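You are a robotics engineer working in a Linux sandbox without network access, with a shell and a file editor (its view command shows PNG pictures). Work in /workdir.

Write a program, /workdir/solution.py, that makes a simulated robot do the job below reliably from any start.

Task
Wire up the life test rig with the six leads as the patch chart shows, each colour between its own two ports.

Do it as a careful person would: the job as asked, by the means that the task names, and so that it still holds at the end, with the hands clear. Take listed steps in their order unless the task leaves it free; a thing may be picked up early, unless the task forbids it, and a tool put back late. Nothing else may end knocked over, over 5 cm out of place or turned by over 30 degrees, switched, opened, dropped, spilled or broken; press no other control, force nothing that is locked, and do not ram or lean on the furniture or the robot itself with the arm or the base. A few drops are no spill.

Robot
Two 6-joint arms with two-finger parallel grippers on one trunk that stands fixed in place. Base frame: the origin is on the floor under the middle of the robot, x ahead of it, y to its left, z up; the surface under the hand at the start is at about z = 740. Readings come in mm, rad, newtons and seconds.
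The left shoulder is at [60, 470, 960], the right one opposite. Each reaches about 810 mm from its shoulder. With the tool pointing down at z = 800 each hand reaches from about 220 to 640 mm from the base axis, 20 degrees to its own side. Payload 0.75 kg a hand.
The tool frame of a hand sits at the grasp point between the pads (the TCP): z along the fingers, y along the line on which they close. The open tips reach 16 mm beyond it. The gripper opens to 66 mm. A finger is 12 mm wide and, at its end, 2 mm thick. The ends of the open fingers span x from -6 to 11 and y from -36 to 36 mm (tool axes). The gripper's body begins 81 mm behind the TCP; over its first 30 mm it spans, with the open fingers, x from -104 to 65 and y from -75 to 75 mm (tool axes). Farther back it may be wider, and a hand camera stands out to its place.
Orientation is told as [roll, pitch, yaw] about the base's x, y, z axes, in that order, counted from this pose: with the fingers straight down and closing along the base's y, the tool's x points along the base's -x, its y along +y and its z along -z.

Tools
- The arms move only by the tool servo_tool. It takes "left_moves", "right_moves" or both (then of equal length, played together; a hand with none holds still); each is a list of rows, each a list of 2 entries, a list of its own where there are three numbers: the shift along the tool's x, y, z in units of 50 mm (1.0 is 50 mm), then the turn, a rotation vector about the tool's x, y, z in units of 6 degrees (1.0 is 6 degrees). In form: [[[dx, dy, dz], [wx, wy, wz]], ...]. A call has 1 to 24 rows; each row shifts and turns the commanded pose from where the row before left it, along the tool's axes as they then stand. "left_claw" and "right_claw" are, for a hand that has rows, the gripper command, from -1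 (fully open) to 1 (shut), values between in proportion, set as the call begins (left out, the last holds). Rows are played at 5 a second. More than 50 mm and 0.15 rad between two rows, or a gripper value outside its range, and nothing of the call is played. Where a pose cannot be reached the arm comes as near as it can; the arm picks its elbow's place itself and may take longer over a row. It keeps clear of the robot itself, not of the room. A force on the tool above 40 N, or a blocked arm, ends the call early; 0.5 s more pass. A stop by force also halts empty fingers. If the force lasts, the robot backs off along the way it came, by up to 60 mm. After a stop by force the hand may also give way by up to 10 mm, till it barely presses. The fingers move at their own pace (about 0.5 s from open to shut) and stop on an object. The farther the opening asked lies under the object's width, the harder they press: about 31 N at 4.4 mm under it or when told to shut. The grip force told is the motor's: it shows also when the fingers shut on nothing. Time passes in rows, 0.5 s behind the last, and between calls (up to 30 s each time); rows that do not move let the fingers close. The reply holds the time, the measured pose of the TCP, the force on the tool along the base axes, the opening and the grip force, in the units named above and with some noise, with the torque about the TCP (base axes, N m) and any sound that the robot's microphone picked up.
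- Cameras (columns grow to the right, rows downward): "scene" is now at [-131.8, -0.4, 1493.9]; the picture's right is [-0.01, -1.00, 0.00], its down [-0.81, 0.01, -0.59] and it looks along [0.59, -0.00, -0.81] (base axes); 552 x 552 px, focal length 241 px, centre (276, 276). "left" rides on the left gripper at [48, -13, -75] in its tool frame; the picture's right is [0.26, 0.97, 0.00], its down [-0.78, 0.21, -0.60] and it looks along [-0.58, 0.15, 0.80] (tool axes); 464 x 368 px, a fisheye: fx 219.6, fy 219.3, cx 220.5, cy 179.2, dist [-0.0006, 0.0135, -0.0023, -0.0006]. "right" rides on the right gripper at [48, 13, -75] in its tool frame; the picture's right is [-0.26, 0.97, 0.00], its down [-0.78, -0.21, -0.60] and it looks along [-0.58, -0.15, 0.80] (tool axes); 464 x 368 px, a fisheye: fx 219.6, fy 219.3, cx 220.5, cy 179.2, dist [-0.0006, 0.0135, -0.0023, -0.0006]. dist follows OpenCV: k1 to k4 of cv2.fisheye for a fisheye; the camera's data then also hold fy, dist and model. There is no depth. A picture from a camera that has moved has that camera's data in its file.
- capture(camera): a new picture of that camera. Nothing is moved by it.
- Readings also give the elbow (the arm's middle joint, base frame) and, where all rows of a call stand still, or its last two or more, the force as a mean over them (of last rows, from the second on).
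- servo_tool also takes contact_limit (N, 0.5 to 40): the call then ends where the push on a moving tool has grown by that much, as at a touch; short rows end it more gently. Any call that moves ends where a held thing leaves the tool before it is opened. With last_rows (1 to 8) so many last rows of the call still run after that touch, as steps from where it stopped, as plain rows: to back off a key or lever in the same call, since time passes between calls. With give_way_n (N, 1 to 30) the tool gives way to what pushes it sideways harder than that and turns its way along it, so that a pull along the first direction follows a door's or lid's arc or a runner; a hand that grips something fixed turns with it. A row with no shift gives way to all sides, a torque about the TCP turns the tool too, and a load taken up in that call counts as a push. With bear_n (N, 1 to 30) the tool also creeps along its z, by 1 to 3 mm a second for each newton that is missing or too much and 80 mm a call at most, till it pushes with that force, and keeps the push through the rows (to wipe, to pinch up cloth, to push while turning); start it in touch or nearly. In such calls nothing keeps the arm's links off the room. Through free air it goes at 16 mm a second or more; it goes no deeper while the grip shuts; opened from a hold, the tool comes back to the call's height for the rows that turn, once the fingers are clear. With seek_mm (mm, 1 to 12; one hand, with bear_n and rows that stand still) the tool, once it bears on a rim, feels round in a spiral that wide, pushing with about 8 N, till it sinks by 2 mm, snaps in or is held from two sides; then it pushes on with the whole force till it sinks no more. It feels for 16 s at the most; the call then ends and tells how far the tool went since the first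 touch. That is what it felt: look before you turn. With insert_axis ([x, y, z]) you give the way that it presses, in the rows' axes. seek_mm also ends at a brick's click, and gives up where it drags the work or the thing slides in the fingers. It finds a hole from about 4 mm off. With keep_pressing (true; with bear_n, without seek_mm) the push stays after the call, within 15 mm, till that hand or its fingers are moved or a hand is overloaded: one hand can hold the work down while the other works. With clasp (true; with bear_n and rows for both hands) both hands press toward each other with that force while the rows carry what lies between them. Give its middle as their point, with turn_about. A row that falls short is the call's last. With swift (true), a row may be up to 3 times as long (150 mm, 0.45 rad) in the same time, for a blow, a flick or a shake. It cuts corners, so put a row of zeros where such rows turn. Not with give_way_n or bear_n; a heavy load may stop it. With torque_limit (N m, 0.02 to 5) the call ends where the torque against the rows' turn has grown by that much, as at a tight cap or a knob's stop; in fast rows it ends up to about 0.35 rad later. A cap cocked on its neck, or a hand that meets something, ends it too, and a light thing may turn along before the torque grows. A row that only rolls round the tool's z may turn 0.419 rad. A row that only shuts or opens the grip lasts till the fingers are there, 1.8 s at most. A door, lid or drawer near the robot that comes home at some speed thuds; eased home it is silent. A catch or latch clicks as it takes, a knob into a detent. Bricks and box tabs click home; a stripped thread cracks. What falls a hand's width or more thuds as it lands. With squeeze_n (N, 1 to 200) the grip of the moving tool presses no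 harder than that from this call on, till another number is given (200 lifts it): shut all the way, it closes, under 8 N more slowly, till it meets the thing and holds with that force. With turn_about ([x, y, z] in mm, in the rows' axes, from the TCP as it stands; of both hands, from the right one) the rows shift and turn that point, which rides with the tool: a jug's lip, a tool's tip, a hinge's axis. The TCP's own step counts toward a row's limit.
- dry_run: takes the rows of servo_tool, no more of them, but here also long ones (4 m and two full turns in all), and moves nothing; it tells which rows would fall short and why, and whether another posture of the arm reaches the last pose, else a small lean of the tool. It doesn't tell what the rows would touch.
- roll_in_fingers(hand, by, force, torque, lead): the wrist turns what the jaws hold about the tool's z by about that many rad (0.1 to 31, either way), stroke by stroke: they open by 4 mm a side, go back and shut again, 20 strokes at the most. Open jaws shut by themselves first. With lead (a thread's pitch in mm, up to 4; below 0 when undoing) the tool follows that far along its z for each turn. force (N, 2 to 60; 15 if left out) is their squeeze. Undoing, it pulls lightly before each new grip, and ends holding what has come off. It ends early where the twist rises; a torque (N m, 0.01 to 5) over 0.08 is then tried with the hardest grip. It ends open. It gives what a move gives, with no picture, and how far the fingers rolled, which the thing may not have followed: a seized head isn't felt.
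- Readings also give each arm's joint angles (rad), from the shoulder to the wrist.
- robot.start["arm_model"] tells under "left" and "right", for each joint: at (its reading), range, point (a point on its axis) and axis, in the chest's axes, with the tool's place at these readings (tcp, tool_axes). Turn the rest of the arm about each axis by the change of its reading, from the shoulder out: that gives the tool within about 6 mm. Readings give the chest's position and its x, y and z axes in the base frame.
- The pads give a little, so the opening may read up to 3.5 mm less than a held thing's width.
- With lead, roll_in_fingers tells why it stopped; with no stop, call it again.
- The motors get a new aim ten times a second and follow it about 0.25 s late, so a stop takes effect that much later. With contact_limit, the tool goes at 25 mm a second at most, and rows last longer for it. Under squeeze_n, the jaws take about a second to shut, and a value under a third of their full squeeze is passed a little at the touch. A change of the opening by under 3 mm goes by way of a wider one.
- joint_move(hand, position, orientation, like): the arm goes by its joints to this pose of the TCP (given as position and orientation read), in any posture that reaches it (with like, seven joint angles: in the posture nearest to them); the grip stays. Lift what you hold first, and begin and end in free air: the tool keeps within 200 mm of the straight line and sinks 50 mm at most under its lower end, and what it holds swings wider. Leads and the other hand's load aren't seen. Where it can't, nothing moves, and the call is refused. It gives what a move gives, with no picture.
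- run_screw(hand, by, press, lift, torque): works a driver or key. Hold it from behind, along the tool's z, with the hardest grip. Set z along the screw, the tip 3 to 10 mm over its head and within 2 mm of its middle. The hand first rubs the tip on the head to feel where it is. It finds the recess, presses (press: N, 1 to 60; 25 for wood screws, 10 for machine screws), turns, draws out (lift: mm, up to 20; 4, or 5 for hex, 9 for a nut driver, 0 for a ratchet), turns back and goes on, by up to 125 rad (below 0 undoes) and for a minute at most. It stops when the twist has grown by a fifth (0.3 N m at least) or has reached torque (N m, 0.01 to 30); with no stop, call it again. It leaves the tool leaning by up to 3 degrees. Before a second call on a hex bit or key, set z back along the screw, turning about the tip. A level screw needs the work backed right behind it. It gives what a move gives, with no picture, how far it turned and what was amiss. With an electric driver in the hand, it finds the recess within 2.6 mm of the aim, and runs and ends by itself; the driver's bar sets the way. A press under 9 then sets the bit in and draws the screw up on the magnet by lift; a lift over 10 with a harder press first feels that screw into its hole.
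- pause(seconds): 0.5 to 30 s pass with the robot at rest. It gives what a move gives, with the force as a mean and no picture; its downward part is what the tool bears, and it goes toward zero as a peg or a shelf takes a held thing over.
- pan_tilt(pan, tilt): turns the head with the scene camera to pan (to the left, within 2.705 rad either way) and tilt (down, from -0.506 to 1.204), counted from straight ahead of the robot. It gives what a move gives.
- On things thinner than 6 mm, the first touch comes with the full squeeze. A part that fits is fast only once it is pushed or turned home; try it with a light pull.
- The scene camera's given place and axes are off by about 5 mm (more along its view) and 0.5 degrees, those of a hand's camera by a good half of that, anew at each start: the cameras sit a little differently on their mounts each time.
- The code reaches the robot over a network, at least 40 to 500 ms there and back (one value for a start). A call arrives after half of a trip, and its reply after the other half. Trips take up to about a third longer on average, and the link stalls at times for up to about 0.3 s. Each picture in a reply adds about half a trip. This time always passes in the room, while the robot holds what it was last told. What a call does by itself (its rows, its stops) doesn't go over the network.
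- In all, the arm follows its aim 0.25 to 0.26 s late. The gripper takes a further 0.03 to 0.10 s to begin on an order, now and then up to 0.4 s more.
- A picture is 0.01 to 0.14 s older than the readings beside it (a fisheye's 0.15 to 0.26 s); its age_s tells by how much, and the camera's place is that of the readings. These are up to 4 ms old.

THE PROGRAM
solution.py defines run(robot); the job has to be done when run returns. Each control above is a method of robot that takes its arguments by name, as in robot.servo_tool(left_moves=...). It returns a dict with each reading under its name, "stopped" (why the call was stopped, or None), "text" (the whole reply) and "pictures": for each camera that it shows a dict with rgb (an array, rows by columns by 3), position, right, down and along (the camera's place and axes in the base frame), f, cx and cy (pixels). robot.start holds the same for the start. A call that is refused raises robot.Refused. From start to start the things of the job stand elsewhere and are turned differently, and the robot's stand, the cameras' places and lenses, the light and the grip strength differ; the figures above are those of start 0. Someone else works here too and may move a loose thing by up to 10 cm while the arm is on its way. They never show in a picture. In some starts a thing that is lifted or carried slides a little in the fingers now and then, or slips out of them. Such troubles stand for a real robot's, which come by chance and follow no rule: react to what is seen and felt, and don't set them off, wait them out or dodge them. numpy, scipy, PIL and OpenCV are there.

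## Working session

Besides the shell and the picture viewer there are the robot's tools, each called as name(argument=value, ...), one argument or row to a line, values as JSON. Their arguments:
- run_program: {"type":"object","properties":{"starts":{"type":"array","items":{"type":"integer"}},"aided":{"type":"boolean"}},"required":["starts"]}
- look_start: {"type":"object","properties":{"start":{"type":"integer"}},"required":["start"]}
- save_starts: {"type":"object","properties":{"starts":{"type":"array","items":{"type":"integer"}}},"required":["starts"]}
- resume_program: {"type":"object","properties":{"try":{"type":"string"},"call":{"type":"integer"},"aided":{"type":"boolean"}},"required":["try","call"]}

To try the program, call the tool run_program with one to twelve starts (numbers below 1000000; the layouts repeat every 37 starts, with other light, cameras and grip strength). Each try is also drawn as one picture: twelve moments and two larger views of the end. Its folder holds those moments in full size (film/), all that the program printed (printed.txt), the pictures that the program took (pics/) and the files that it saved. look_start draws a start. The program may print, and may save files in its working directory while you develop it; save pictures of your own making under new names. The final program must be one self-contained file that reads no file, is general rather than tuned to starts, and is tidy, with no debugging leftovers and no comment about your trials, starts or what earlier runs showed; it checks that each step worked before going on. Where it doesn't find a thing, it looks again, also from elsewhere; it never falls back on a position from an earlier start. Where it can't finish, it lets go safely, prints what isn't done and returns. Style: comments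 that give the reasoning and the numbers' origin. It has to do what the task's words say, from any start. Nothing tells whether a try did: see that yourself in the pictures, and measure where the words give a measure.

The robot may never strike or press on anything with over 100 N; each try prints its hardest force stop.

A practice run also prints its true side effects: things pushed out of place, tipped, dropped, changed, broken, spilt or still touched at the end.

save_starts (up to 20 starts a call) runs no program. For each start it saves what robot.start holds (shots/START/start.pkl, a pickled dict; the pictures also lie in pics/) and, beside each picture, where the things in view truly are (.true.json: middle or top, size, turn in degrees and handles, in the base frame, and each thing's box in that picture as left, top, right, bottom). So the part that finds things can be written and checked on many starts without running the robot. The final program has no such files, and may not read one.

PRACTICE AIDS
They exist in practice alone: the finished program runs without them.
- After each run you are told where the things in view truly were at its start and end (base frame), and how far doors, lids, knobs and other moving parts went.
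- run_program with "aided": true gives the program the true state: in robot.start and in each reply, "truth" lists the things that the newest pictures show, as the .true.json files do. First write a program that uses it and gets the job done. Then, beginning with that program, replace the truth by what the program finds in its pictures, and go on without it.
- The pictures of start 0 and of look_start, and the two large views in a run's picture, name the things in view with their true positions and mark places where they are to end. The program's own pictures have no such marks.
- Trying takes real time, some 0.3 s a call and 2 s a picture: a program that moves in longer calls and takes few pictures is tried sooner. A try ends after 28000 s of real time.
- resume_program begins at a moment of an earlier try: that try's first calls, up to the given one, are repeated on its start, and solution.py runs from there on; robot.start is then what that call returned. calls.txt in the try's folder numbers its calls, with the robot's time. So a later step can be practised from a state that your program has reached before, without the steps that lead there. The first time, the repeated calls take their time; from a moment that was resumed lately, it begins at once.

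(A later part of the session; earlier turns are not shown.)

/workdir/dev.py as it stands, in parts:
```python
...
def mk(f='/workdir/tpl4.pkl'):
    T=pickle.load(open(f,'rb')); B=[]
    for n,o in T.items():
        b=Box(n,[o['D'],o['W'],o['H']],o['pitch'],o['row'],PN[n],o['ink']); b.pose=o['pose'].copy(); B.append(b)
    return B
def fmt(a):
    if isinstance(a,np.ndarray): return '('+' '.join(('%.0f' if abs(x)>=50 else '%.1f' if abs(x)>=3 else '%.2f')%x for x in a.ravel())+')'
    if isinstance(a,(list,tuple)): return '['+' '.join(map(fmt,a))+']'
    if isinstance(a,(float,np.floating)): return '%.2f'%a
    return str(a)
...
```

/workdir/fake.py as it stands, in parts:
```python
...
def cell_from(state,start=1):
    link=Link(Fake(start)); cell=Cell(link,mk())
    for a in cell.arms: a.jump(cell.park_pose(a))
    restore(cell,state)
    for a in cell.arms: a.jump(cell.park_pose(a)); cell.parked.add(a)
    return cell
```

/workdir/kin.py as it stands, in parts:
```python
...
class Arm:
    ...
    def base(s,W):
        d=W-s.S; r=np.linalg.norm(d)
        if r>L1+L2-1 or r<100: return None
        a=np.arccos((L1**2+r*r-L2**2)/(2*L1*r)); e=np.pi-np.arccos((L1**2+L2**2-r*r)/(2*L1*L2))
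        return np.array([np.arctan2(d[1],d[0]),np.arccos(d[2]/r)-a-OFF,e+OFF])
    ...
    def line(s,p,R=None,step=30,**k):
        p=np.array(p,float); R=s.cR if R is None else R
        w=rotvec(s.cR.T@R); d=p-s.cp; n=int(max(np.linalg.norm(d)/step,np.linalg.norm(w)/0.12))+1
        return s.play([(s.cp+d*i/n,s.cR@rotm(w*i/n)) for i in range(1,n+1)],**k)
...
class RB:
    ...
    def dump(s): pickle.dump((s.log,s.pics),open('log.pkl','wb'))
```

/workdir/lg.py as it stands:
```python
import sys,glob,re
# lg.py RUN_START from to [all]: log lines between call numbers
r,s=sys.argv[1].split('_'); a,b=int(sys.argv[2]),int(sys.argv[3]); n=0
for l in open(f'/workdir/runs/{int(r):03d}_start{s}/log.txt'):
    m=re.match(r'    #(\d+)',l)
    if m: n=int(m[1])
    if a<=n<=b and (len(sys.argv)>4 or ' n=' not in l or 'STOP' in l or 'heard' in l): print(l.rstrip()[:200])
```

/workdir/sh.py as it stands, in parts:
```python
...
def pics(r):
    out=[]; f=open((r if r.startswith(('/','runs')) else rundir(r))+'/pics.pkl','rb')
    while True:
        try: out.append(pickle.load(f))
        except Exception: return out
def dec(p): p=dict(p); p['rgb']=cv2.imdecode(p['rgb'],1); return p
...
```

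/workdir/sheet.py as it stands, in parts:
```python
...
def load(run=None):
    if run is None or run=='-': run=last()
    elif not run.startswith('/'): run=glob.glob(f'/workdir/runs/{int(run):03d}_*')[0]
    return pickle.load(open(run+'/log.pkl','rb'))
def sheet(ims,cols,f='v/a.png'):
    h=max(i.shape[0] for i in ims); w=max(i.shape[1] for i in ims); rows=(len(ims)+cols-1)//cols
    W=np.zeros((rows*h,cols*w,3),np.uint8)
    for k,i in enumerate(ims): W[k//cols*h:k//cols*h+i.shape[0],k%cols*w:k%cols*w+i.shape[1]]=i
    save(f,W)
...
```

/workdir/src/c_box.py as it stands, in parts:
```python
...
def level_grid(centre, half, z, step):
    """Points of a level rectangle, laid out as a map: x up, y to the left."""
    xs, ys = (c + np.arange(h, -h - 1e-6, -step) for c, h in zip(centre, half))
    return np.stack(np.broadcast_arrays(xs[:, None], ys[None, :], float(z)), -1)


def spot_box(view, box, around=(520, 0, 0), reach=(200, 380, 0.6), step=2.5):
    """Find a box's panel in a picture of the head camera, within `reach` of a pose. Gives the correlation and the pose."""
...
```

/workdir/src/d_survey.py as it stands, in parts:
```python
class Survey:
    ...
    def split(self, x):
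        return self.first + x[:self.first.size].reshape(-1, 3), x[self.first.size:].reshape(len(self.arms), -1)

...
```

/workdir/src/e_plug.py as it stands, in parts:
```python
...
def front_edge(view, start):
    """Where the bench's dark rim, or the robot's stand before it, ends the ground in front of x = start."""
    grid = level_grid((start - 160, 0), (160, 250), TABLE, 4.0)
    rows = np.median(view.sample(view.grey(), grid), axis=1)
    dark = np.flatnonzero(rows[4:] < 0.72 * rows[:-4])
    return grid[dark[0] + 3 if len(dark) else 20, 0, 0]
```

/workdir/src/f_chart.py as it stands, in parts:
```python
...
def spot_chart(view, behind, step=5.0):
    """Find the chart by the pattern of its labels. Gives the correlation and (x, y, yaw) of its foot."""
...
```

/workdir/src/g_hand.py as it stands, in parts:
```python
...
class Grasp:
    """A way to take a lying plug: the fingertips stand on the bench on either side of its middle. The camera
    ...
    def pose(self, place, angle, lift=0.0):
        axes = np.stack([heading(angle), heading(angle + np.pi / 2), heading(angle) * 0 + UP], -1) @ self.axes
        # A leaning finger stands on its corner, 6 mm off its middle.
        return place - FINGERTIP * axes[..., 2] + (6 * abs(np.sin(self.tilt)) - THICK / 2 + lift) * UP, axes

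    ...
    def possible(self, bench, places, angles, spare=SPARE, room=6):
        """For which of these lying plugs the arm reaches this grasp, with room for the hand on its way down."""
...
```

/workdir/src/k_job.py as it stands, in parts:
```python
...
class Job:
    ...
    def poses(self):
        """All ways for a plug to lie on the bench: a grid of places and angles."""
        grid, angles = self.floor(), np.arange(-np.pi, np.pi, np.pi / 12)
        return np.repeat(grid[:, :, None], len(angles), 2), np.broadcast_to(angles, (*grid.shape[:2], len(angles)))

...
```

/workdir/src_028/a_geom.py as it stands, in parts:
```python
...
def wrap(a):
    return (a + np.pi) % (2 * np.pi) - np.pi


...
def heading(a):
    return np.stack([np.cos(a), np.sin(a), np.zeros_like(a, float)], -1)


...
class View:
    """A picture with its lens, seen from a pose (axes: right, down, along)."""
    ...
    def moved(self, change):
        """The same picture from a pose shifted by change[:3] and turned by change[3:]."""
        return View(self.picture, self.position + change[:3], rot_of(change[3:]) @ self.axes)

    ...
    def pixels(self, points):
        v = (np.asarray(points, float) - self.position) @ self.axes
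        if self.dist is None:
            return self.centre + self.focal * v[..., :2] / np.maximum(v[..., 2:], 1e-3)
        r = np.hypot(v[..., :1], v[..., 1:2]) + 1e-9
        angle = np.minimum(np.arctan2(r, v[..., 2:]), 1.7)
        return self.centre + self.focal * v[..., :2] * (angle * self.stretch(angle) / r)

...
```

View /workdir/runs/031_start41/film.png

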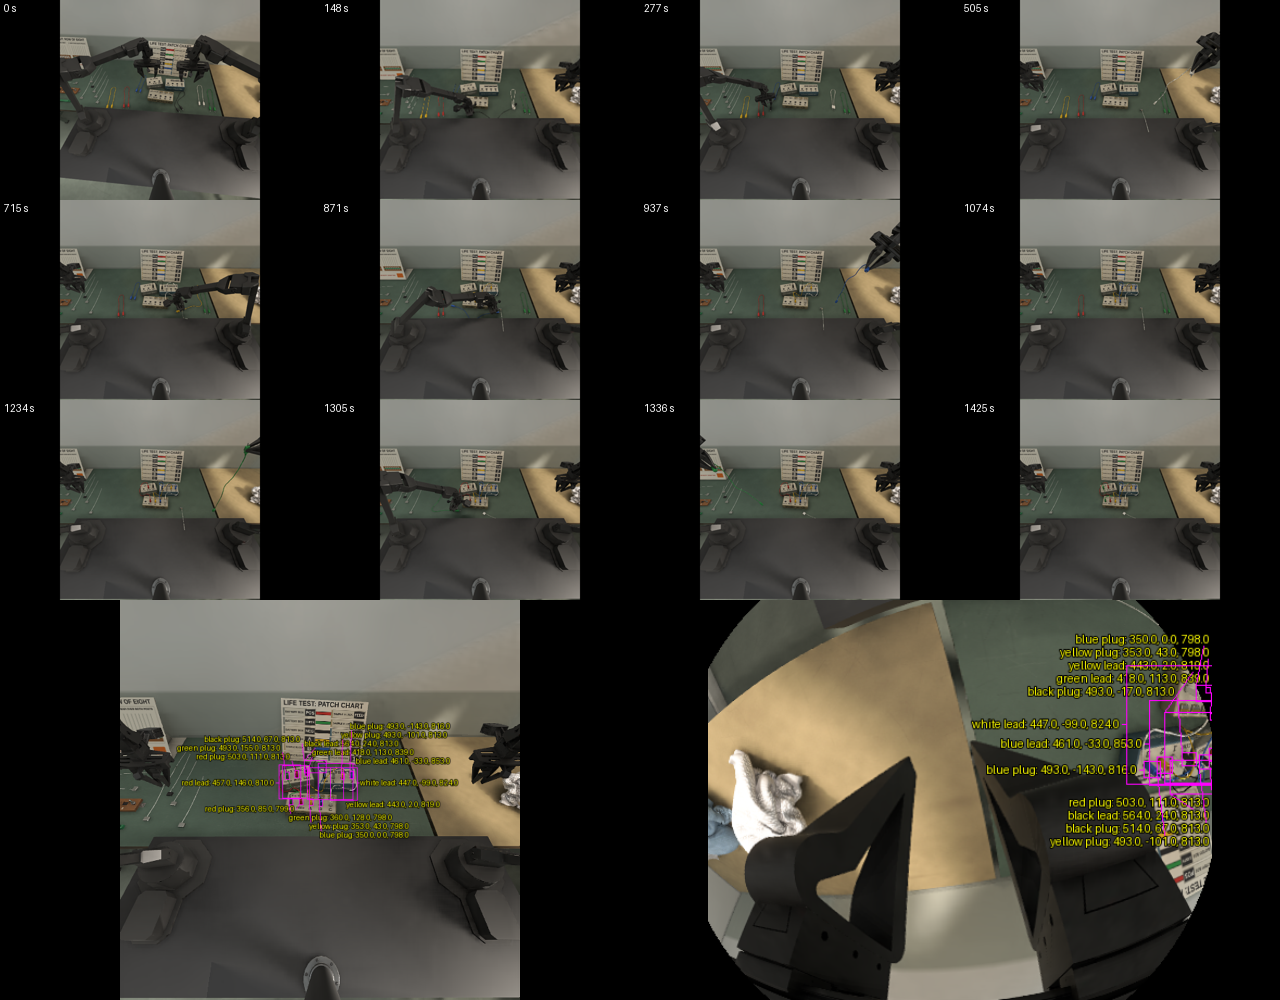

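```bash
cd /workdir && python lg.py 31_41 186 335 | cut -c1-200; python lg.py 31_41 585 625
```

```text
    #188 pic 40 left black
sight goal (-0.79 0.11 0.69) tip (25.5 1.17 24.6) 0.05 5.47 off (-0.73 -0.04 -14.0)
standing -0.28
== white
    #192 pic 41 scene
scene white [[(274 593) -1.61 0.70] [(516 -349) -0.22 0.69] [(328 -305) 2.98 0.68] [(339 631) -3.08 0.68] [(531 -318) -0.46 0.66]]
    #195 pic 42 left inspect
inspect left (274 593 746) [[(278 594) -1.56 0.66] [(337 631) -1.22 0.62]]
staging 407.31
plan white lead in counter 1 left (278 594) -1.56 0.65 [(273 -179) -1.57 right]
    #198 pic 43 left hover
hover [[(-0.43 -0.01) -0.14 0.68]]
gaps (inf inf) False
touch (-0.78 1.13 -0.79)
TROUBLE the fingers closed to 18.5 mm, not on a plug
== white
    #207 pic 44 scene
scene white [[(281 592) -3.13 0.74] [(339 631) -3.08 0.69] [(323 -298) -1.88 0.69] [(522 -351) -0.11 0.69] [(531 -318) -0.46 0.66]]
    #210 pic 45 left inspect
inspect left (281 592 746) [[(280 592) -1.55 0.66] [(336 633) 1.55 0.63]]
staging 411.62
plan white lead in counter 1 left (336 633) 1.55 0.65 [(273 -179) -1.57 right]
    #214 pic 46 left hover
hover [[(-2.79 -2.07) 0.15 0.62]]
gaps (inf inf) True
touch (-1.26 -1.49 -1.33)
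land at (332 265 746)
hang (1.02 -0.02 1.53 -1.46 2.07 -1.74) tail (-0.45 0.49 -0.75) twist 0.59 0.00
    #227 pic 47 scene hang
hang (-0.02 -0.32 1.84 -1.44 1.50 -1.77) tail (-0.17 0.64 -0.75) twist 0.18 0.00
    #229 pic 48 scene hang
touch (6.4 1.09 13.0)
    #237 pic 49 scene laid
== white
    #242 pic 50 right inspect
inspect right (273 -179 746) [[(196 -184) 3.13 0.55]]
    #244 pic 51 scene
scene white [[(281 592) -3.13 0.73] [(323 -298) -1.88 0.69] [(531 -318) -0.46 0.67] [(498 -347) -0.37 0.65] [(294 -191) 0.23 0.64]]
    #247 pic 52 right inspect
inspect right (323 -298 746) [[(324 -302) 2.96 0.68] [(329 -288) 2.99 0.66]]
plan white lead in counter 1 right (324 -302) 2.96 0.65 None
    #250 pic 53 right hover
hover [[(1.95 -0.68) 0.04 0.89]]
gaps (inf inf) False
    #253 [441.8] r n=3 (332 -297 768) F (3.0 -2.00 6.0) op 27.90 STOP stopped in row 3 (right hand): the force on the tool passed its limit at 40 N (the readings are from after the
touch (-1.49 -1.22 9.7)
    #258 pic 54 right hover
hover [[(-0.19 0.26) 0.00 0.92]]
gaps (inf inf) False
    #261 [450.9] r n=3 (332 -299 768) F (2.00 -1.00 6.0) op 28.40 STOP stopped in row 3 (right hand): the force on the tool passed its limit at 40 N (the readings are from after the
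touch (-1.34 -1.33 9.6)
    #266 pic 55 right hover
hover [[(0.11 0.31) -0.01 0.88]]
gaps (inf inf) True
touch (-1.90 -2.52 9.3)
    #274 pic 56 right hover
hover [[(-0.22 -0.19) 0.01 0.93]]
gaps (inf inf) False
    #277 [467.8] r n=3 (332 -298 768) F (2.00 -2.00 5.0) op 26.90 STOP stopped in row 3 (right hand): the force on the tool passed its limit at 40 N (the readings are from after the
touch (-1.20 -1.04 9.5)
TROUBLE the fingers do not get down beside the plug
== white
    #281 pic 57 scene
scene white [[(327 -306) 3.02 0.85] [(335 -285) 2.97 0.84] [(523 -351) -0.17 0.76] [(281 592) -3.13 0.74] [(251 -200) -2.96 0.72]]
    #284 pic 58 right inspect
inspect right (327 -306 746) [[(332 -285) 2.97 0.87] [(323 -302) 2.97 0.85]]
plan white lead in counter 1 right (332 -285) 2.97 0.65 None
    #287 pic 59 right hover
hover [[(1.62 0.15) 0.03 0.81] [(7.2 18.3) 0.02 0.48]]
gaps (inf inf) True
touch (-1.22 -3.8 9.8)
    #295 pic 60 right hover
hover [[(-0.08 -0.26) -0.00 0.76] [(5.3 16.8) -0.02 0.53]]
gaps (4.5 inf) True
touch (-2.39 -6.0 1.48)
    #303 pic 61 right grip
grip (29.1 -0.00 29.8) (26.3 0.82 29.3) -0.07 5.42 12.00
insert (0.95 0.71 1.48 -1.14 0.69 1.75)
land at (307 -335 746) (333 -299 746)
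hang (0.44 -0.14 1.26 0.57 2.01 0.84) tail (0.90 -0.32 0.29) twist 0.48 0.00
    #305 pic 62 scene hang
hang (0.24 -0.36 1.47 0.58 2.04 0.80) tail (0.85 -0.44 0.29) twist 0.57 0.00
    #307 pic 63 scene hang
    #310 pic 64 right white
sight goal (-0.61 1.22 -0.36) tip (26.1 1.41 28.4) -0.04 4.74 off (12.0 10.4 25.9)
  miss (6.3 -5.5) 25.87
  miss (2.42 2.54) 16.20
  miss (-0.39 2.41) 13.17
  entry (0.23 13.5 1.91)
    #315 pic 65 right white
sight goal (-0.88 1.18 0.01) tip (26.9 0.75 28.2) -0.01 4.61 off (0.00 12.9 1.15)
FEEL 2.50
sight goal (-0.88 1.18 0.01) tip (26.2 0.40 30.5) -0.01 4.68 off (2.21 12.5 0.18)
  miss (1.76 12.0) -0.00
  miss (-1.54 -0.01) 6.91
  miss (-0.99 -0.21) 7.55
  miss (-0.03 1.67) 10.80
  miss (0.71 -1.22) 9.47
  miss (-0.41 1.59) 10.30
  miss (0.43 0.30) 9.95
  entry (-0.16 0.32 -1.54)
  push 6.00 (-0.14 0.91 -4.3)
  push 9.00 (-0.43 0.60 -7.7)
  push 12.00 (-0.25 0.69 -9.1)
    #326 [538.0] r n=2 (485 -63 827) F (-2.00 -2.00 16.0) op 11.90  [heard: snap]
  push 15.00 (-1.29 0.64 -13.6)
  push 17.00 (-1.15 0.77 -13.8)
PECK 0 True 13.81 seen (-0.19 0.30 -1.54) (0.00 0.00 0.00) 0
    #330 pic 66 right white
sight goal (-1.01 1.44 0.48) tip (27.0 0.50 30.9) 0.02 4.31 off (-1.92 0.38 -14.7)
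standing -1.56
== white
    #335 pic 67 right inspect
inspect right (333 -299 746) [[(375 -261) -2.44 0.97]]
staging 106.42
plan white lead in sample C right (375 -261) -2.44 0.17 [(273 -239) -2.62 right]
    #585 pic 116 scene hang
hang (-0.04 -0.39 1.51 0.58 2.06 0.52) tail (0.80 -0.47 0.37) twist 0.56 0.00
    #587 pic 117 scene hang
    #591 pic 118 right blue
sight goal (0.12 1.00 -1.15) tip (28.2 0.05 28.4) 0.04 5.24 off (1.66 21.9 26.3)
  miss (-4.8 5.4) 26.31
  miss (0.55 4.4) 16.12
  miss (0.21 0.78) 13.88
  entry (0.74 12.8 1.35)
    #596 pic 119 right blue
sight goal (-0.86 1.45 -0.38) tip (28.9 0.28 28.1) 0.07 5.13 off (1.13 12.5 0.21)
FEEL 0.46
sight goal (-0.86 1.45 -0.38) tip (28.7 0.21 28.6) 0.07 5.16 off (1.55 12.4 0.06)
  miss (0.86 12.0) -0.00
  miss (1.27 -0.58) 14.68
  miss (0.18 1.72) 15.28
  miss (0.23 -1.65) 13.47
  miss (-1.62 1.17) 13.48
  miss (0.03 -0.08) 14.79
  entry (-1.64 -1.23 0.71)
  push 6.00 (-2.76 -1.82 -0.31)
  push 9.00 (-2.82 -1.94 -0.60)
  push 12.00 (-2.75 -1.90 -0.68)
PECK 0 False 0.68 seen (-1.51 -1.40 0.71) (0.00 0.00 0.00) 0
  miss (-3.6 -2.23) -0.68
  miss (-1.52 1.37) 12.31
  miss (0.98 0.18) 13.82
  entry (1.34 1.95 2.69)
  push 6.00 (-0.21 0.19 0.15)
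  push 9.00 (-0.22 0.36 -2.48)
  push 12.00 (-0.54 0.66 -8.7)
  push 15.00 (-0.38 0.70 -12.0)
    #613 [980.5] r n=2 (488 -146 827) F (-10.0 -8.0 22.0) op 11.90  [heard: snap]
  push 15 (-0.45 1.28 -13.5)
  push 17 (-0.38 1.35 -13.6)
PECK 0 True 13.56 seen (1.29 1.98 2.69) (-0.25 -0.00 0.00) 0
    #617 pic 120 right blue
sight goal (-0.92 1.91 -0.11) tip (28.3 0.06 28.4) 0.07 4.23 off (-0.32 0.52 -11.4)
standing 2.44
== blue
    #622 pic 121 right inspect
inspect right (353 -359 746) []
    #624 pic 122 scene
scene blue [[(407 -299) -2.50 0.85]]
```

```bash
cd /workdir && python sh.py 1 4 31_41 41:47 50 52 53 55 59 60
```

```text
(no output)
```

View /workdir/v/a.png

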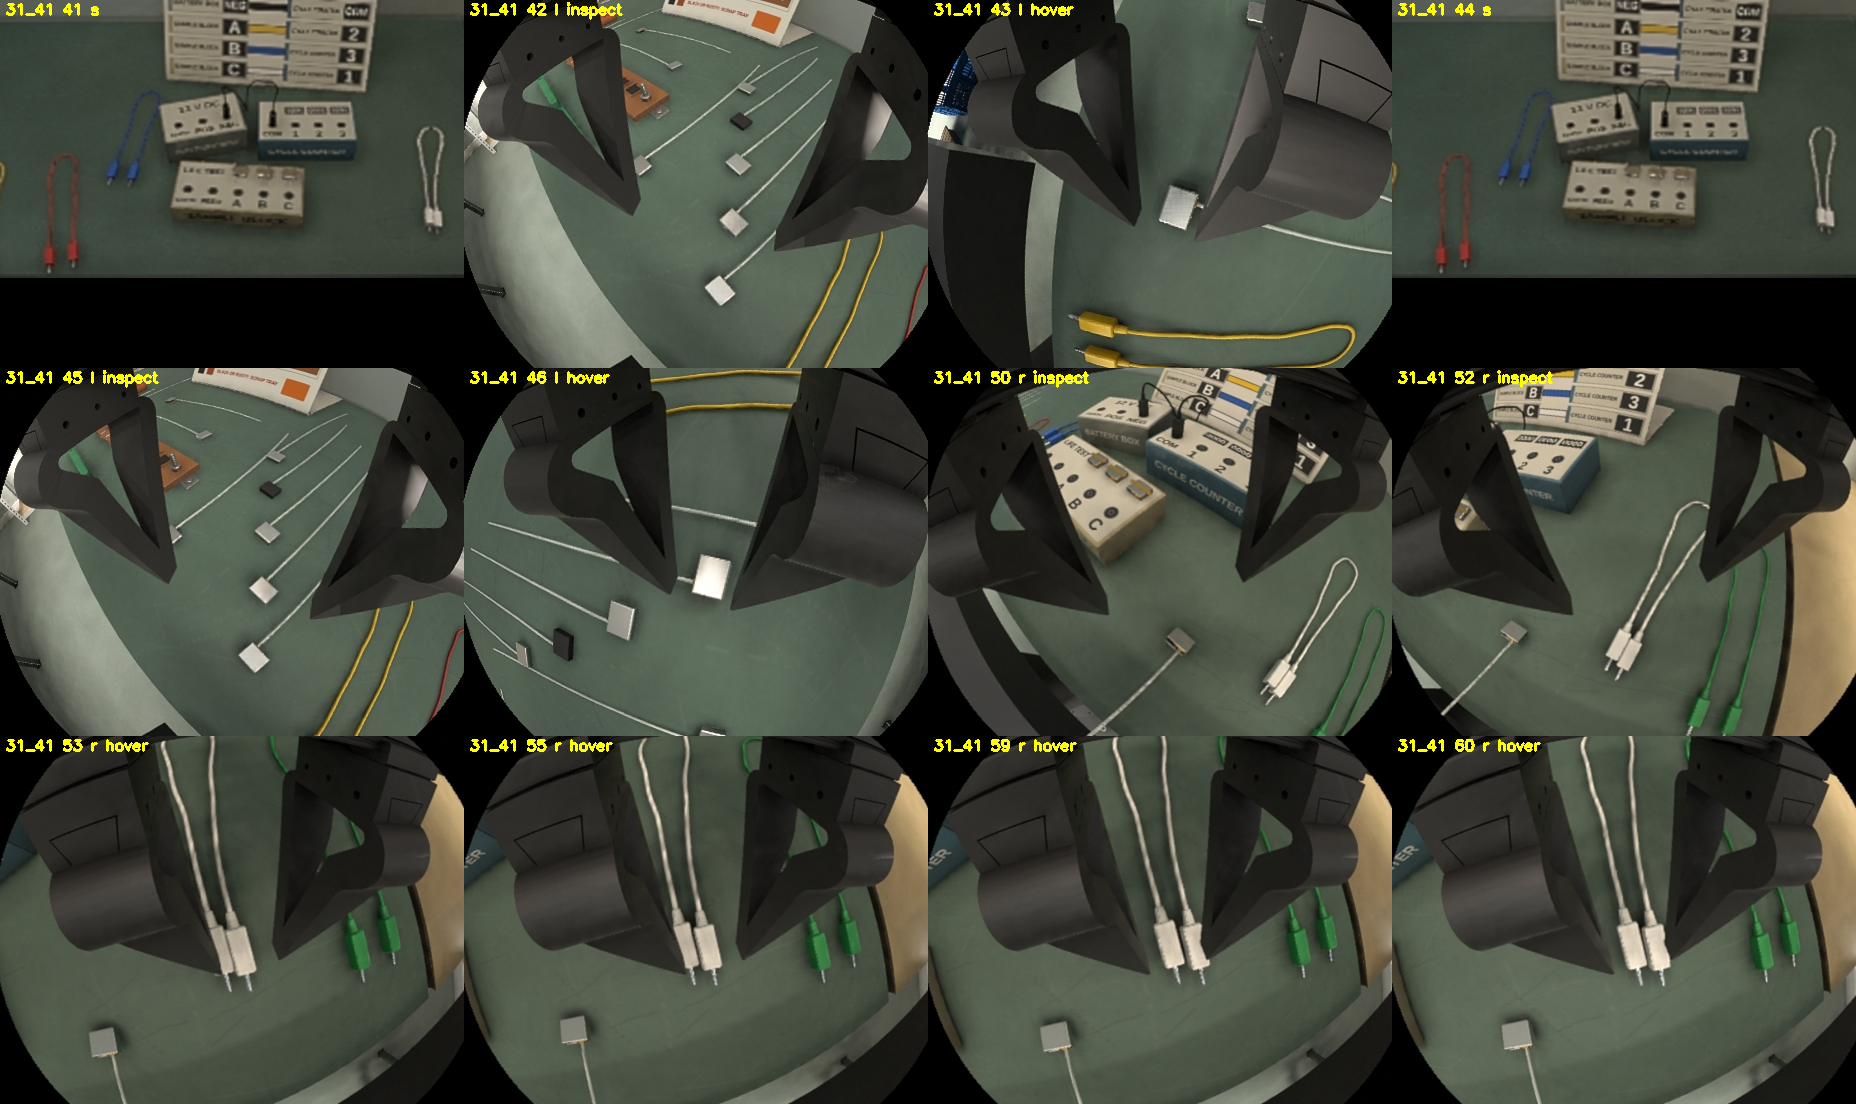

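```bash
cd /workdir && python lg.py 31_44 230 740 | grep -v "hang\|gaps\|hover\|touch" | cut -c1-200 | head -120
```

```text
== yellow
    #233 pic 47 scene
scene yellow [[(376 420) 3.12 0.83] [(363 384) 2.86 0.83]]
    #236 pic 48 left inspect
inspect left (376 420 746) [[(377 418) 2.81 0.96] [(365 382) 2.81 0.95]]
staging 1033.17
plan yellow lead in counter 2 left (377 418) 2.81 0.17 [(251 101) 2.88 right]
land at (538 370 746)
    #257 pic 52 scene laid
== yellow
    #260 pic 53 left inspect
inspect left (251 101 746) [[(245 101) 2.99 0.96] [(293 98) -2.59 0.50]]
staging 1202.46
plan yellow lead in counter 2 left (245 101) 2.99 0.17 [(311 181) 0.79 right]
land at (269 -219 746)
    #283 pic 57 scene laid
== yellow
    #286 pic 58 left inspect
inspect left (311 181 746) [[(318 190) 0.51 0.90] [(282 99) 0.02 0.59] [(291 162) 2.29 0.56] [(226 99) 3.13 0.49]]
staging 1310.17
plan yellow lead in counter 2 left (318 190) 0.51 0.17 [(251 101) 2.88 right]
land at (538 370 746)
    #312 pic 62 scene laid
== yellow
    #315 pic 63 left inspect
inspect left (251 101 746) [[(243 98) 2.74 0.91] [(282 95) -1.57 0.63] [(284 129) 1.57 0.55] [(323 154) 2.97 0.49]]
staging 1502.81
plan yellow lead in counter 2 left (243 98) 2.74 0.17 [(311 181) 0.79 right]
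land at (269 -219 746)
    #338 pic 67 scene laid
== yellow
    #341 pic 68 left inspect
inspect left (311 181 746) [[(315 189) 0.71 0.90] [(284 107) 0.00 0.67] [(235 106) 3.13 0.50] [(315 145) -0.35 0.48]]
staging 1609.94
plan yellow lead in counter 2 left (315 189) 0.71 0.17 [(251 101) 2.88 right]
land at (538 370 746)
    #367 pic 72 scene laid
== yellow
    #370 pic 73 left inspect
inspect left (251 101 746) [[(251 100) 2.90 0.90] [(292 96) -1.24 0.59] [(283 128) 1.92 0.53] [(326 151) 2.80 0.52]]
staging 1802.15
plan yellow lead in counter 2 left (251 100) 2.90 0.17 [(311 181) 0.79 right]
land at (269 -219 746)
    #393 pic 77 scene laid
== yellow
    #396 pic 78 left inspect
inspect left (311 181 746) [[(309 186) 0.71 0.89] [(281 105) 0.01 0.50] [(226 105) 3.14 0.50]]
staging 1909.35
plan yellow lead in counter 2 left (309 186) 0.71 0.17 [(251 101) 2.88 right]
land at (538 370 746)
    #422 pic 82 scene laid
== yellow
    #425 pic 83 left inspect
inspect left (251 101 746) [[(248 96) 2.93 0.89] [(288 91) -1.22 0.60] [(289 137) -2.95 0.57] [(321 143) 0.16 0.51]]
staging 2102.63
plan yellow lead in counter 2 left (248 96) 2.93 0.17 [(311 181) 0.79 right]
land at (269 -219 746)
    #448 pic 87 scene laid
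== yellow
    #451 pic 88 left inspect
inspect left (311 181 746) [[(317 179) 0.58 0.85] [(226 96) 3.13 0.50] [(303 114) 0.55 0.49] [(281 159) 2.43 0.46]]
staging 2209.26
plan yellow lead in counter 2 left (317 179) 0.58 0.17 [(251 101) 2.88 right]
land at (538 370 746)
    #473 pic 92 scene laid
== yellow
    #476 pic 93 left inspect
inspect left (251 101 746) [[(248 102) 2.82 0.85] [(287 87) -1.38 0.55] [(297 133) -3.11 0.52] [(331 134) 2.63 0.47]]
staging 2402.09
plan yellow lead in counter 2 left (248 102) 2.82 0.17 [(311 181) 0.79 right]
land at (269 -219 746)
    #503 pic 97 scene laid
== yellow
    #506 pic 98 left inspect
inspect left (311 181 746) [[(318 182) 0.50 0.92] [(297 121) 0.55 0.55] [(264 103) 0.00 0.50] [(226 103) 3.13 0.46]]
staging 2509.55
plan yellow lead in counter 2 left (318 182) 0.50 0.17 [(251 101) 2.88 right]
land at (538 370 746)
    #528 pic 102 scene laid
== yellow
    #531 pic 103 left inspect
inspect left (251 101 746) [[(242 103) 2.75 0.88] [(279 113) 1.56 0.50] [(324 134) 2.80 0.50] [(290 128) -2.96 0.48]]
staging 2702.50
plan yellow lead in counter 2 left (242 103) 2.75 0.17 [(311 181) 0.79 right]
land at (269 -219 746)
    #554 pic 107 scene laid
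== blue
    #557 pic 108 scene
scene blue [[(252 144) 0.57 0.73]]
    #560 pic 109 left inspect
inspect left (252 144 746) [[(244 135) -3.01 0.68] [(245 148) -2.95 0.65]]
staging 969.18
plan blue lead in counter 3 left (244 135) -3.01 0.17 [(251 101) 2.88 right]
land at (538 370 746)
    #581 pic 113 scene laid
== blue
    #584 pic 114 left inspect
inspect left (251 101 746) [[(247 96) -3.02 0.91]]
staging 1266.36
plan blue lead in counter 3 left (247 96) -3.02 0.17 [(251 101) 2.88 right]
land at (538 370 746)
    #605 pic 118 scene laid
== blue
    #608 pic 119 left inspect
inspect left (251 101 746) [[(249 103) 3.01 0.91]]
staging 1429.74
plan blue lead in counter 3 left (249 103) 3.01 0.17 [(311 181) 0.79 right]
land at (269 -219 746)
    #631 pic 123 scene laid
== blue
    #634 pic 124 left inspect
inspect left (311 181 746) [[(310 175) 1.40 0.96] [(292 136) -0.03 0.51]]
staging 1575.24
plan blue lead in counter 3 left (310 175) 1.40 0.17 [(251 101) 2.88 right]
land at (538 370 746)
    #656 pic 128 scene laid
== blue
    #659 pic 129 left inspect
inspect left (251 101 746) [[(253 96) 2.79 0.94]]
staging 1730.04
```

```bash
cd /workdir && python sh.py 1 4 31_44 47 52 53 57 58 108 109 && grep "^boxes\|^chart" runs/031_start44/log.txt | cut -c1-250; python - <<'EOF'
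import json,glob,numpy as np
for s in range(0,25):
    f=glob.glob(f'/workdir/shots/{s}/pics/*scene*.true.json')
    if not f: continue
    T=json.load(open(f[0])); T=T if isinstance(T,list) else T.get('things',T)
    b={t['name']:t for t in T if 'box' in t['name'] or 'block' in t['name'] or 'counter' in t['name']}
    mid=np.mean([ (t.get('middle') or t.get('top'))[1] for t in b.values()])
    ys=[(t.get('middle') or t.get('top'))[1]-mid for t in T if 'plug' in t['name']]
    print(s,[ (k[:4],[round(x) for x in (t.get('middle') or t.get('top'))[:2]]) for k,t in b.items()],'mid %.0f'%mid,'plugs %.0f %.0f'%(min(ys),max(ys)))
EOF
```

```text
chart 0.49 (624 -78 0.14) front 187.50
boxes [(332 -28.5 -0.04) (481 87 0.11) (453 -117 -0.03)] shift (-12.9 -8.5) [(0.01 0.00 -0.01 -0.03 0.01 -0.02 2.47 0.25 -0.26 1.62 0.17 -3.0 -0.00 -0.00 -0.00) (0.01 0.01 -0.01 -0.05 -0.01 0.06 1.00 2.05 -0.32 -0.00 -1.25 0.40 0.00 -0.00 0.00)]
numpy/_core/fromnumeric.py:3860: RuntimeWarning: Mean of empty slice.
  return _methods._mean(a, axis=axis, dtype=dtype,
numpy/_core/_methods.py:144: RuntimeWarning: invalid value encountered in scalar divide
  ret = ret.dtype.type(ret / rcount)
Traceback (most recent call last):
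  File "<stdin>", line 8, in <module>
TypeError: 'NoneType' object is not subscriptable
```

View /workdir/v/a.png

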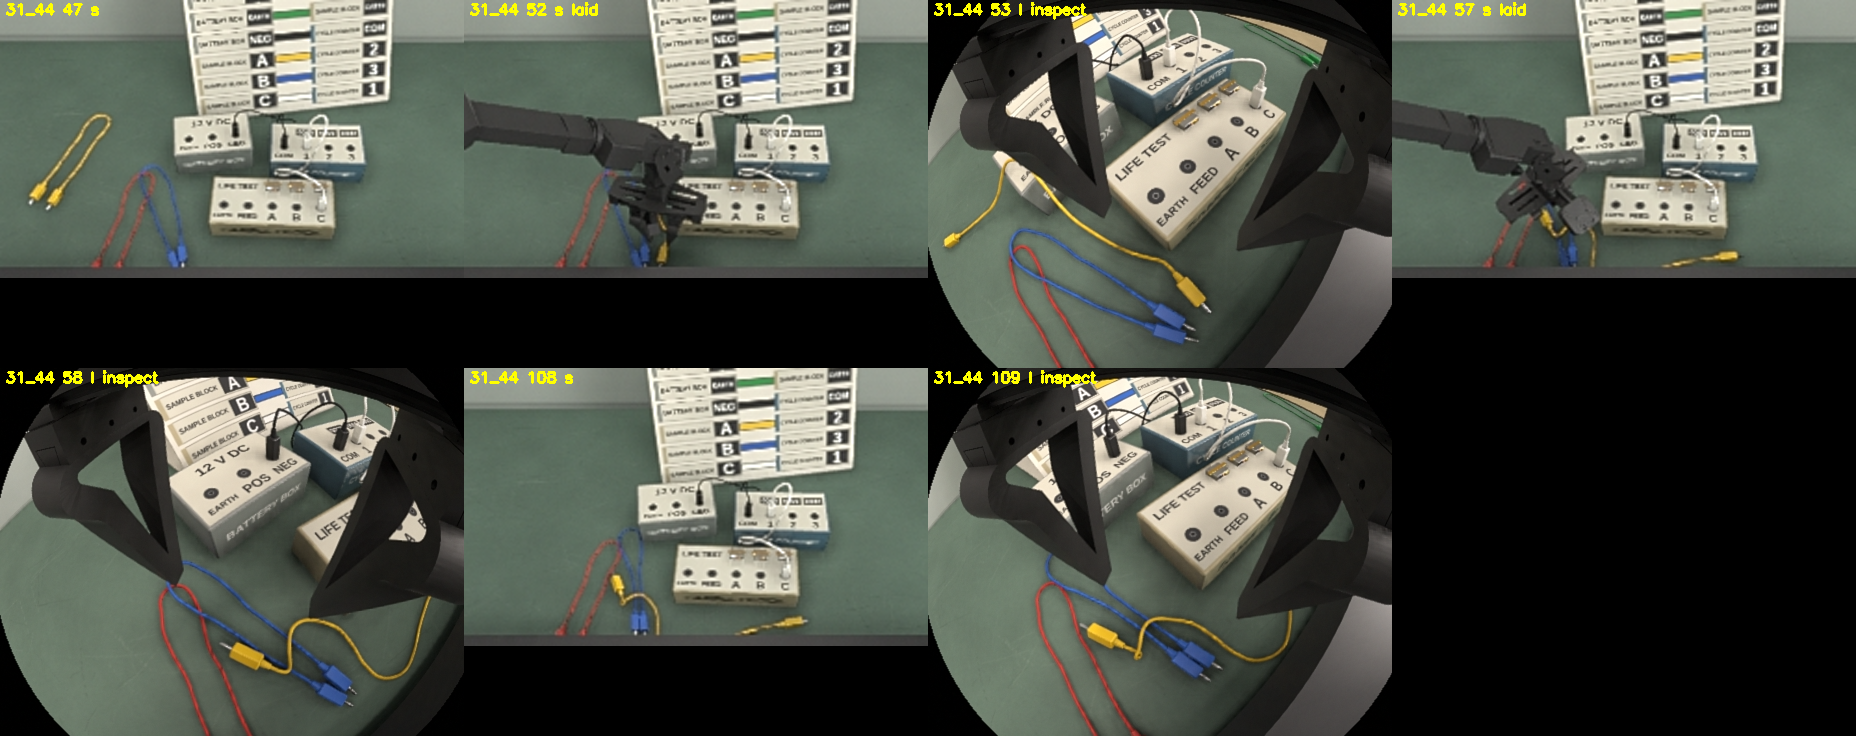

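```bash
cd /workdir && cat t_feas.py; ls shots | tr '\n' ' '; ls shots/7 shots/7/pics; python -c "
import json
T=json.load(open('/workdir/shots/7/pics/000_scene.true.json')); print(type(T)); print(json.dumps(T)[:3000])"
```

```text
from fake import *
from sh import pics,dec,sheet
import sys
s=int(sys.argv[1]); st=sorted(glob.glob(f'runs/028_start{s}/state*.pkl'),key=lambda f:int(f.split('state')[-1][:-4]))[0]
cell=cell_from(st,1); job=Job(cell); print('front',cell.front,'chart',cell.bench.chart)
P=[p for p in pics(f'28_{s}') if p['cam']=='scene']; v=View(dec(P[1])).moved(cell.head_shift)
S=0.9
g=level_grid((470,30),(270,600),TABLE+5,S); base=np.ascontiguousarray(cv2.remap(v.rgb,v.pixels(g).astype(np.float32),None,cv2.INTER_CUBIC))
px=lambda p:(int((630-p[1])/S),int((740-p[0])/S))
places,turns=job.poses(); places=places[::2,::2]; turns=turns[::2,::2]
im=base.copy()
for arm,c,r in zip(cell.arms,((0,255,255),(255,0,255)),((3,10),(11,18))):
    f=Grasp(arm).possible(cell.bench,places.reshape(-1,3),turns.ravel())
    for p,a in zip(places.reshape(-1,3)[f],turns.ravel()[f]): cv2.line(im,px(p+r[0]*heading(a)),px(p+r[1]*heading(a)),c,2,cv2.LINE_AA)
im2=base.copy()
for arm,c,r in zip(cell.arms,((0,255,255),(255,0,255)),((3,10),(11,18))):
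    f=np.any([Grasp(arm,t,rad(ti)).possible(cell.bench,places.reshape(-1,3),turns.ravel()) for t in(0,np.pi) for ti in(10,-10,25,-25,37,-37)],0)
    for p,a in zip(places.reshape(-1,3)[f],turns.ravel()[f]): cv2.line(im2,px(p+r[0]*heading(a)),px(p+r[1]*heading(a)),c,2,cv2.LINE_AA)
sheet([im,im2],1)
0 1 10 11 12 13 14 15 16 17 18 19 2 20 21 22 23 24 3 4 5 6 7 8 9 shots/7:
pics
start.pkl

shots/7/pics:
000_left.json
000_left.png
000_left.true.json
000_right.json
000_right.png
000_right.true.json
000_scene.json
000_scene.png
000_scene.true.json
<class 'dict'>
{"time_s": 0.0, "things": [{"name": "red lead", "centre": [329.0, 236.0, 743.0], "corners": [[419.0, 232.0, 742.0], [232.0, 272.0, 746.0], [226.0, 235.0, 746.0], [413.0, 206.0, 742.0]], "top_z": 747.0, "box": [187, 251, 213, 299]}, {"name": "red plug", "centre": [208.0, 277.0, 746.0], "size": [13.0, 13.0, 54.0], "yaw": -100.0, "tilt": 90, "foot_top_z": [740.0, 753.0]}, {"name": "red plug", "centre": [201.0, 239.0, 746.0], "size": [13.0, 13.0, 54.0], "yaw": -99.0, "tilt": 90, "foot_top_z": [740.0, 753.0]}, {"name": "green lead", "centre": [428.0, -469.0, 743.0], "corners": [[516.0, -481.0, 742.0], [334.0, -424.0, 746.0], [325.0, -461.0, 746.0], [508.0, -507.0, 742.0]], "top_z": 747.0, "box": [387, 223, 402, 263]}, {"name": "green plug", "centre": [310.0, -418.0, 746.0], "size": [13.0, 13.0, 54.0], "yaw": -105.0, "tilt": 90, "foot_top_z": [740.0, 753.0], "box": [388, 261, 393, 274]}, {"name": "green plug", "centre": [300.0, -454.0, 746.0], "size": [13.0, 13.0, 54.0], "yaw": -105.0, "tilt": 90, "foot_top_z": [740.0, 753.0], "box": [399, 263, 405, 277]}, {"name": "black lead", "centre": [438.0, -228.0, 743.0], "corners": [[528.0, -240.0, 742.0], [526.0, -217.0, 742.0], [330.0, -220.0, 746.0], [347.0, -254.0, 746.0]], "top_z":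 747.0, "box": [325, 223, 342, 266]}, {"name": "black plug", "centre": [307.0, -231.0, 746.0], "size": [13.0, 13.0, 54.0], "yaw": -64.0, "tilt": 90, "foot_top_z": [740.0, 753.0], "box": [332, 265, 342, 277]}, {"name": "black plug", "centre": [324.0, -265.0, 746.0], "size": [13.0, 13.0, 54.0], "yaw": -64.0, "tilt": 90, "foot_top_z": [740.0, 753.0], "box": [341, 261, 351, 273]}, {"name": "yellow lead", "centre": [486.0, 361.0, 743.0], "corners": [[576.0, 345.0, 742.0], [395.0, 410.0, 746.0], [383.0, 374.0, 746.0], [565.0, 318.0, 742.0]], "top_z": 747.0, "box": [154, 221, 187, 261]}, {"name": "yellow plug", "centre": [371.0, 417.0, 746.0], "size": [13.0, 13.0, 54.0], "yaw": -108.0, "tilt": 90, "foot_top_z": [740.0, 753.0], "box": [146, 259, 155, 272]}, {"name": "yellow plug", "centre": [359.0, 381.0, 746.0], "size": [13.0, 13.0, 54.0], "yaw": -108.0, "tilt": 90, "foot_top_z": [740.0, 753.0], "box": [156, 261, 164, 274]}, {"name": "blue lead", "centre": [350.0, 178.0, 744.0], "corners": [[436.0, 197.0, 743.0], [426.0, 221.0, 745.0], [243.0, 161.0, 747.0], [264.0, 134.0, 746.0]], "top_z": 747.0, "box": [206, 248, 231, 294]}, {"name": "blue plug", "centre": [219.0, 154.0, 746.0], "size": [13.0, 13.0, 54.0], "yaw": -75.0, "tilt": 90, "foot_top_z": [740.0, 753.0]}, {"name": "blue plug", "centre": [239.0, 130.0, 746.0], "size": [13.0, 13.0, 54.0], "yaw": -81.0, "tilt": 90, "foot_top_z": [740.0, 753.0], "box": [229, 287, 234, 300]}, {"name": "white lead", "centre": [464.0, -370.0, 743.0], "corners": [[553.0, -374.0, 742.0], [367.0, -334.0, 746.0], [361.0, -371.0, 746.0], [548.0, -400.0, 742.0]], "top_z": 747.0, "box": [358, 217, 374, 256]}]}
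```

```bash
cd /workdir && cat > t_lay.py <<'EOF'
from fake import *
import json
out={}
for s in range(25):
    st=pickle.load(open(f'shots/{s}/start.pkl','rb')); T=json.load(open(f'shots/{s}/pics/000_scene.true.json'))['things']
    v=View(st['pictures']['scene']); B=mk()
    tb={t['name'].split()[0]:t for t in T if 'lead' not in t['name'] and 'plug' not in t['name']}
    if s==0: print(tb)
    sc=[]
    for b in B:
        t=[x for k,x in tb.items() if k[:3]==b.name[:3] or (k=='cycle' and b.name=='counter')]
        if t: b.pose=np.r_[t[0]['centre'][:2],wrap(rad(t[0]['yaw']+90))]; sc.append(1)
        else: c,b.pose=spot_box(v,b); sc.append(c)
    rear=np.mean([b.pose for b in B[1:]],0); c,chart=spot_chart(v,rear); front=front_edge(v,B[0].pose[0]-75)
    mid=np.mean([b.pose[1] for b in B]); ys=[t['centre'][1]-mid for t in T if 'plug' in t['name']]
    print(s,fmt([b.pose for b in B]),np.round(sc,2),'chart %.2f'%c,fmt(chart),'front %.0f strip %.0f mid %.0f plugs %.0f %.0f'%(front,B[0].pose[0]-48-front,mid,min(ys),max(ys)))
    out[s]=([b.pose for b in B],chart,front,T)
pickle.dump(out,open('layouts.pkl','wb'))
EOF
python t_lay.py
```

```text
{}
0 [(478 -70 0.09) (465 -68 0.09) (620 -198 -0.03)] [0.83 0.66 0.82] chart 0.33 (745 -124 -0.16) front 282 strip 147 mid -112 plugs -374 479
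1 [(375 75 -0.09) (520 170 0.06) (505 -27.5 0.09)] [0.77 0.82 0.8 ] chart 0.28 (644 -34.7 -0.05) front 220 strip 107 mid 72 plugs -444 458
2 [(355 75 -0.12) (500 152 0.03) (342 52 -0.12)] [0.83 0.85 0.72] chart 0.37 (610 150 -0.05) front 200 strip 107 mid 93 plugs -473 426
3 [(435 60 0.06) (570 175 0.00) (578 -35.0 0.15)] [0.8  0.61 0.74] chart 0.36 (738 155 0.02) front 240 strip 147 mid 67 plugs -431 466
4 [(370 47.5 -0.06) (358 45.0 -0.06) (508 -75 0.00)] [0.83 0.68 0.87] chart 0.30 (674 -1.11 -0.10) front 215 strip 107 mid 6 plugs -424 482
5 [(432 47.5 -0.12) (420 45.0 -0.15) (562 -80 0.00)] [0.81 0.64 0.73] chart 0.27 (695 -27.9 -0.15) front 242 strip 143 mid 4 plugs -442 479
6 [(422 165 0.00) (410 162 0.03) (555 35.0 -0.06)] [0.84 0.69 0.86] chart 0.35 (684 138 -0.14) front 232 strip 143 mid 121 plugs -368 447
7 [(335 -35.0 -0.03) (485 82 0.12) (460 -120 -0.03)] [0.82 0.74 0.84] chart 0.38 (609 -91 0.16) front 180 strip 107 mid -24 plugs -430 441
8 [(365 78 -0.12) (520 180 -0.12) (495 -42.5 0.00)] [0.87 0.9  0.86] chart 0.34 (634 108 0.10) front 210 strip 107 mid 72 plugs -421 444
9 [(398 110 0.00) (532 200 0.03) (532 -20.0 -0.03)] [0.75 0.76 0.77] chart 0.28 (700 -25.5 0.23) front 242 strip 107 mid 97 plugs -453 437
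10 [(375 60 -0.06) (525 192 0.03) (362 37.5 -0.06)] [0.85 0.68 0.71] chart 0.27 (635 124 0.01) front 220 strip 107 mid 97 plugs -480 416
11 [(382 110 0.06) (372 110 0.06) (510 -27.5 0.00)] [0.82 0.64 0.77] chart 0.19 (649 223 -0.08) front 228 strip 107 mid 64 plugs -321 451
12 [(478 108 0.03) (610 228 -0.12) (465 85 0.03)] [0.79 0.9  0.63] chart 0.50 (748 159 -0.07) front 286 strip 143 mid 140 plugs -425 364
13 [(378 -78 0.06) (510 27.5 -0.03) (530 -182 0.03)] [0.82 0.78 0.81] chart 0.47 (661 -159 0.07) front 222 strip 107 mid -78 plugs -458 482
14 [(425 42.5 0.09) (410 82 0.09) (410 62 0.09)] [0.8  0.61 0.66] chart 0.19 (414 -152 -0.14) front 242 strip 135 mid 62 plugs -454 384
15 [(435 65 0.03) (422 62 0.03) (565 -65 0.03)] [0.87 0.7  0.87] chart 0.41 (711 45.1 0.04) front 228 strip 159 mid 21 plugs -363 478
16 [(460 102 -0.06) (592 215 0.06) (590 10.0 0.00)] [0.78 0.88 0.81] chart 0.52 (725 135 -0.11) front 277 strip 135 mid 109 plugs -420 466
17 [(438 20.0 0.06) (428 20.0 0.06) (425 40.0 0.06)] [0.83 0.66 0.69] chart 0.18 (666 21.8 0.18) front 242 strip 147 mid 27 plugs -315 378
18 [(415 -27.5 -0.06) (405 -25.0 -0.03) (560 -130 0.09)] [0.8  0.68 0.82] chart 0.32 (716 55 0.08) front 232 strip 135 mid -61 plugs -402 477
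19 [(438 -30.0 0.03) (425 -27.5 0.03) (592 -115 0.15)] [0.86 0.7  0.81] chart 0.39 (703 -25.3 -0.08) front 234 strip 155 mid -58 plugs -404 474
20 [(408 32.5 0.00) (398 32.5 0.00) (395 12.5 0.00)] [0.82 0.64 0.69] chart 0.21 (650 -86 0.04) front 228 strip 131 mid 26 plugs -305 438
21 [(365 -27.5 0.12) (355 -27.5 0.12) (515 -152 0.00)] [0.87 0.74 0.89] chart 0.26 (639 -226 -0.06) front 210 strip 107 mid -69 plugs -387 400
22 [(442 -50 -0.06) (430 -47.5 -0.06) (585 -118 0.00)] [0.81 0.62 0.76] chart 0.37 (711 -119 -0.21) front 244 strip 151 mid -72 plugs -411 518
23 [(372 75 -0.03) (510 172 0.06) (515 -37.5 -0.09)] [0.86 0.92 0.77] chart 0.30 (678 209 -0.29) front 218 strip 107 mid 70 plugs -448 444
24 [(422 -7.5 -0.06) (560 100 -0.09) (565 -98 -0.12)] [0.81 0.67 0.78] chart 0.44 (709 -142 0.22) front 236 strip 139 mid -2 plugs -460 449
```

```bash
cd /workdir && cat > t_feas2.py <<'EOF'
from fake import *
from sh import pics,dec,sheet
import sys
s=int(sys.argv[1]); st=sorted(glob.glob(f'runs/028_start{s}/state*.pkl'),key=lambda f:int(f.split('state')[-1][:-4]))[0]
cell=cell_from(st,1); job=Job(cell); print('front',cell.front,'chart',cell.bench.chart)
P=[p for p in pics(f'28_{s}') if p['cam']=='scene']; v=View(dec(P[1])).moved(cell.head_shift)
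S=0.4
g=level_grid((320,-30),(160,360),TABLE+5,S); base=np.ascontiguousarray(cv2.remap(v.rgb,v.pixels(g).astype(np.float32),None,cv2.INTER_CUBIC))
px=lambda p:(int((330-p[1])/S),int((480-p[0])/S))
places,turns=job.poses(); m=(np.abs(places[...,1]+30)<360)&(places[...,0]<480); places,turns=places[m],turns[m]
im=base.copy()
for arm,c,r in zip(cell.arms,((0,255,255),(255,0,255)),((1.5,5),(5.5,9))):
    f=Grasp(arm).possible(cell.bench,places,turns)
    for p,a in zip(places[f],turns[f]): cv2.line(im,px(p+r[0]*heading(a)),px(p+r[1]*heading(a)),c,2,cv2.LINE_AA)
im2=base.copy()
for arm,c,r in zip(cell.arms,((0,255,255),(255,0,255)),((1.5,5),(5.5,9))):
    f=np.any([Grasp(arm,t,rad(ti)).possible(cell.bench,places,turns) for t in(0,np.pi) for ti in(10,-10,25,-25,37,-37)],0)
    for p,a in zip(places[f],turns[f]): cv2.line(im2,px(p+r[0]*heading(a)),px(p+r[1]*heading(a)),c,2,cv2.LINE_AA)
sheet([im,im2],1)
EOF
python t_feas2.py 44
```

```text
front 187.5 chart [611.2  -87.26   0.14]
```

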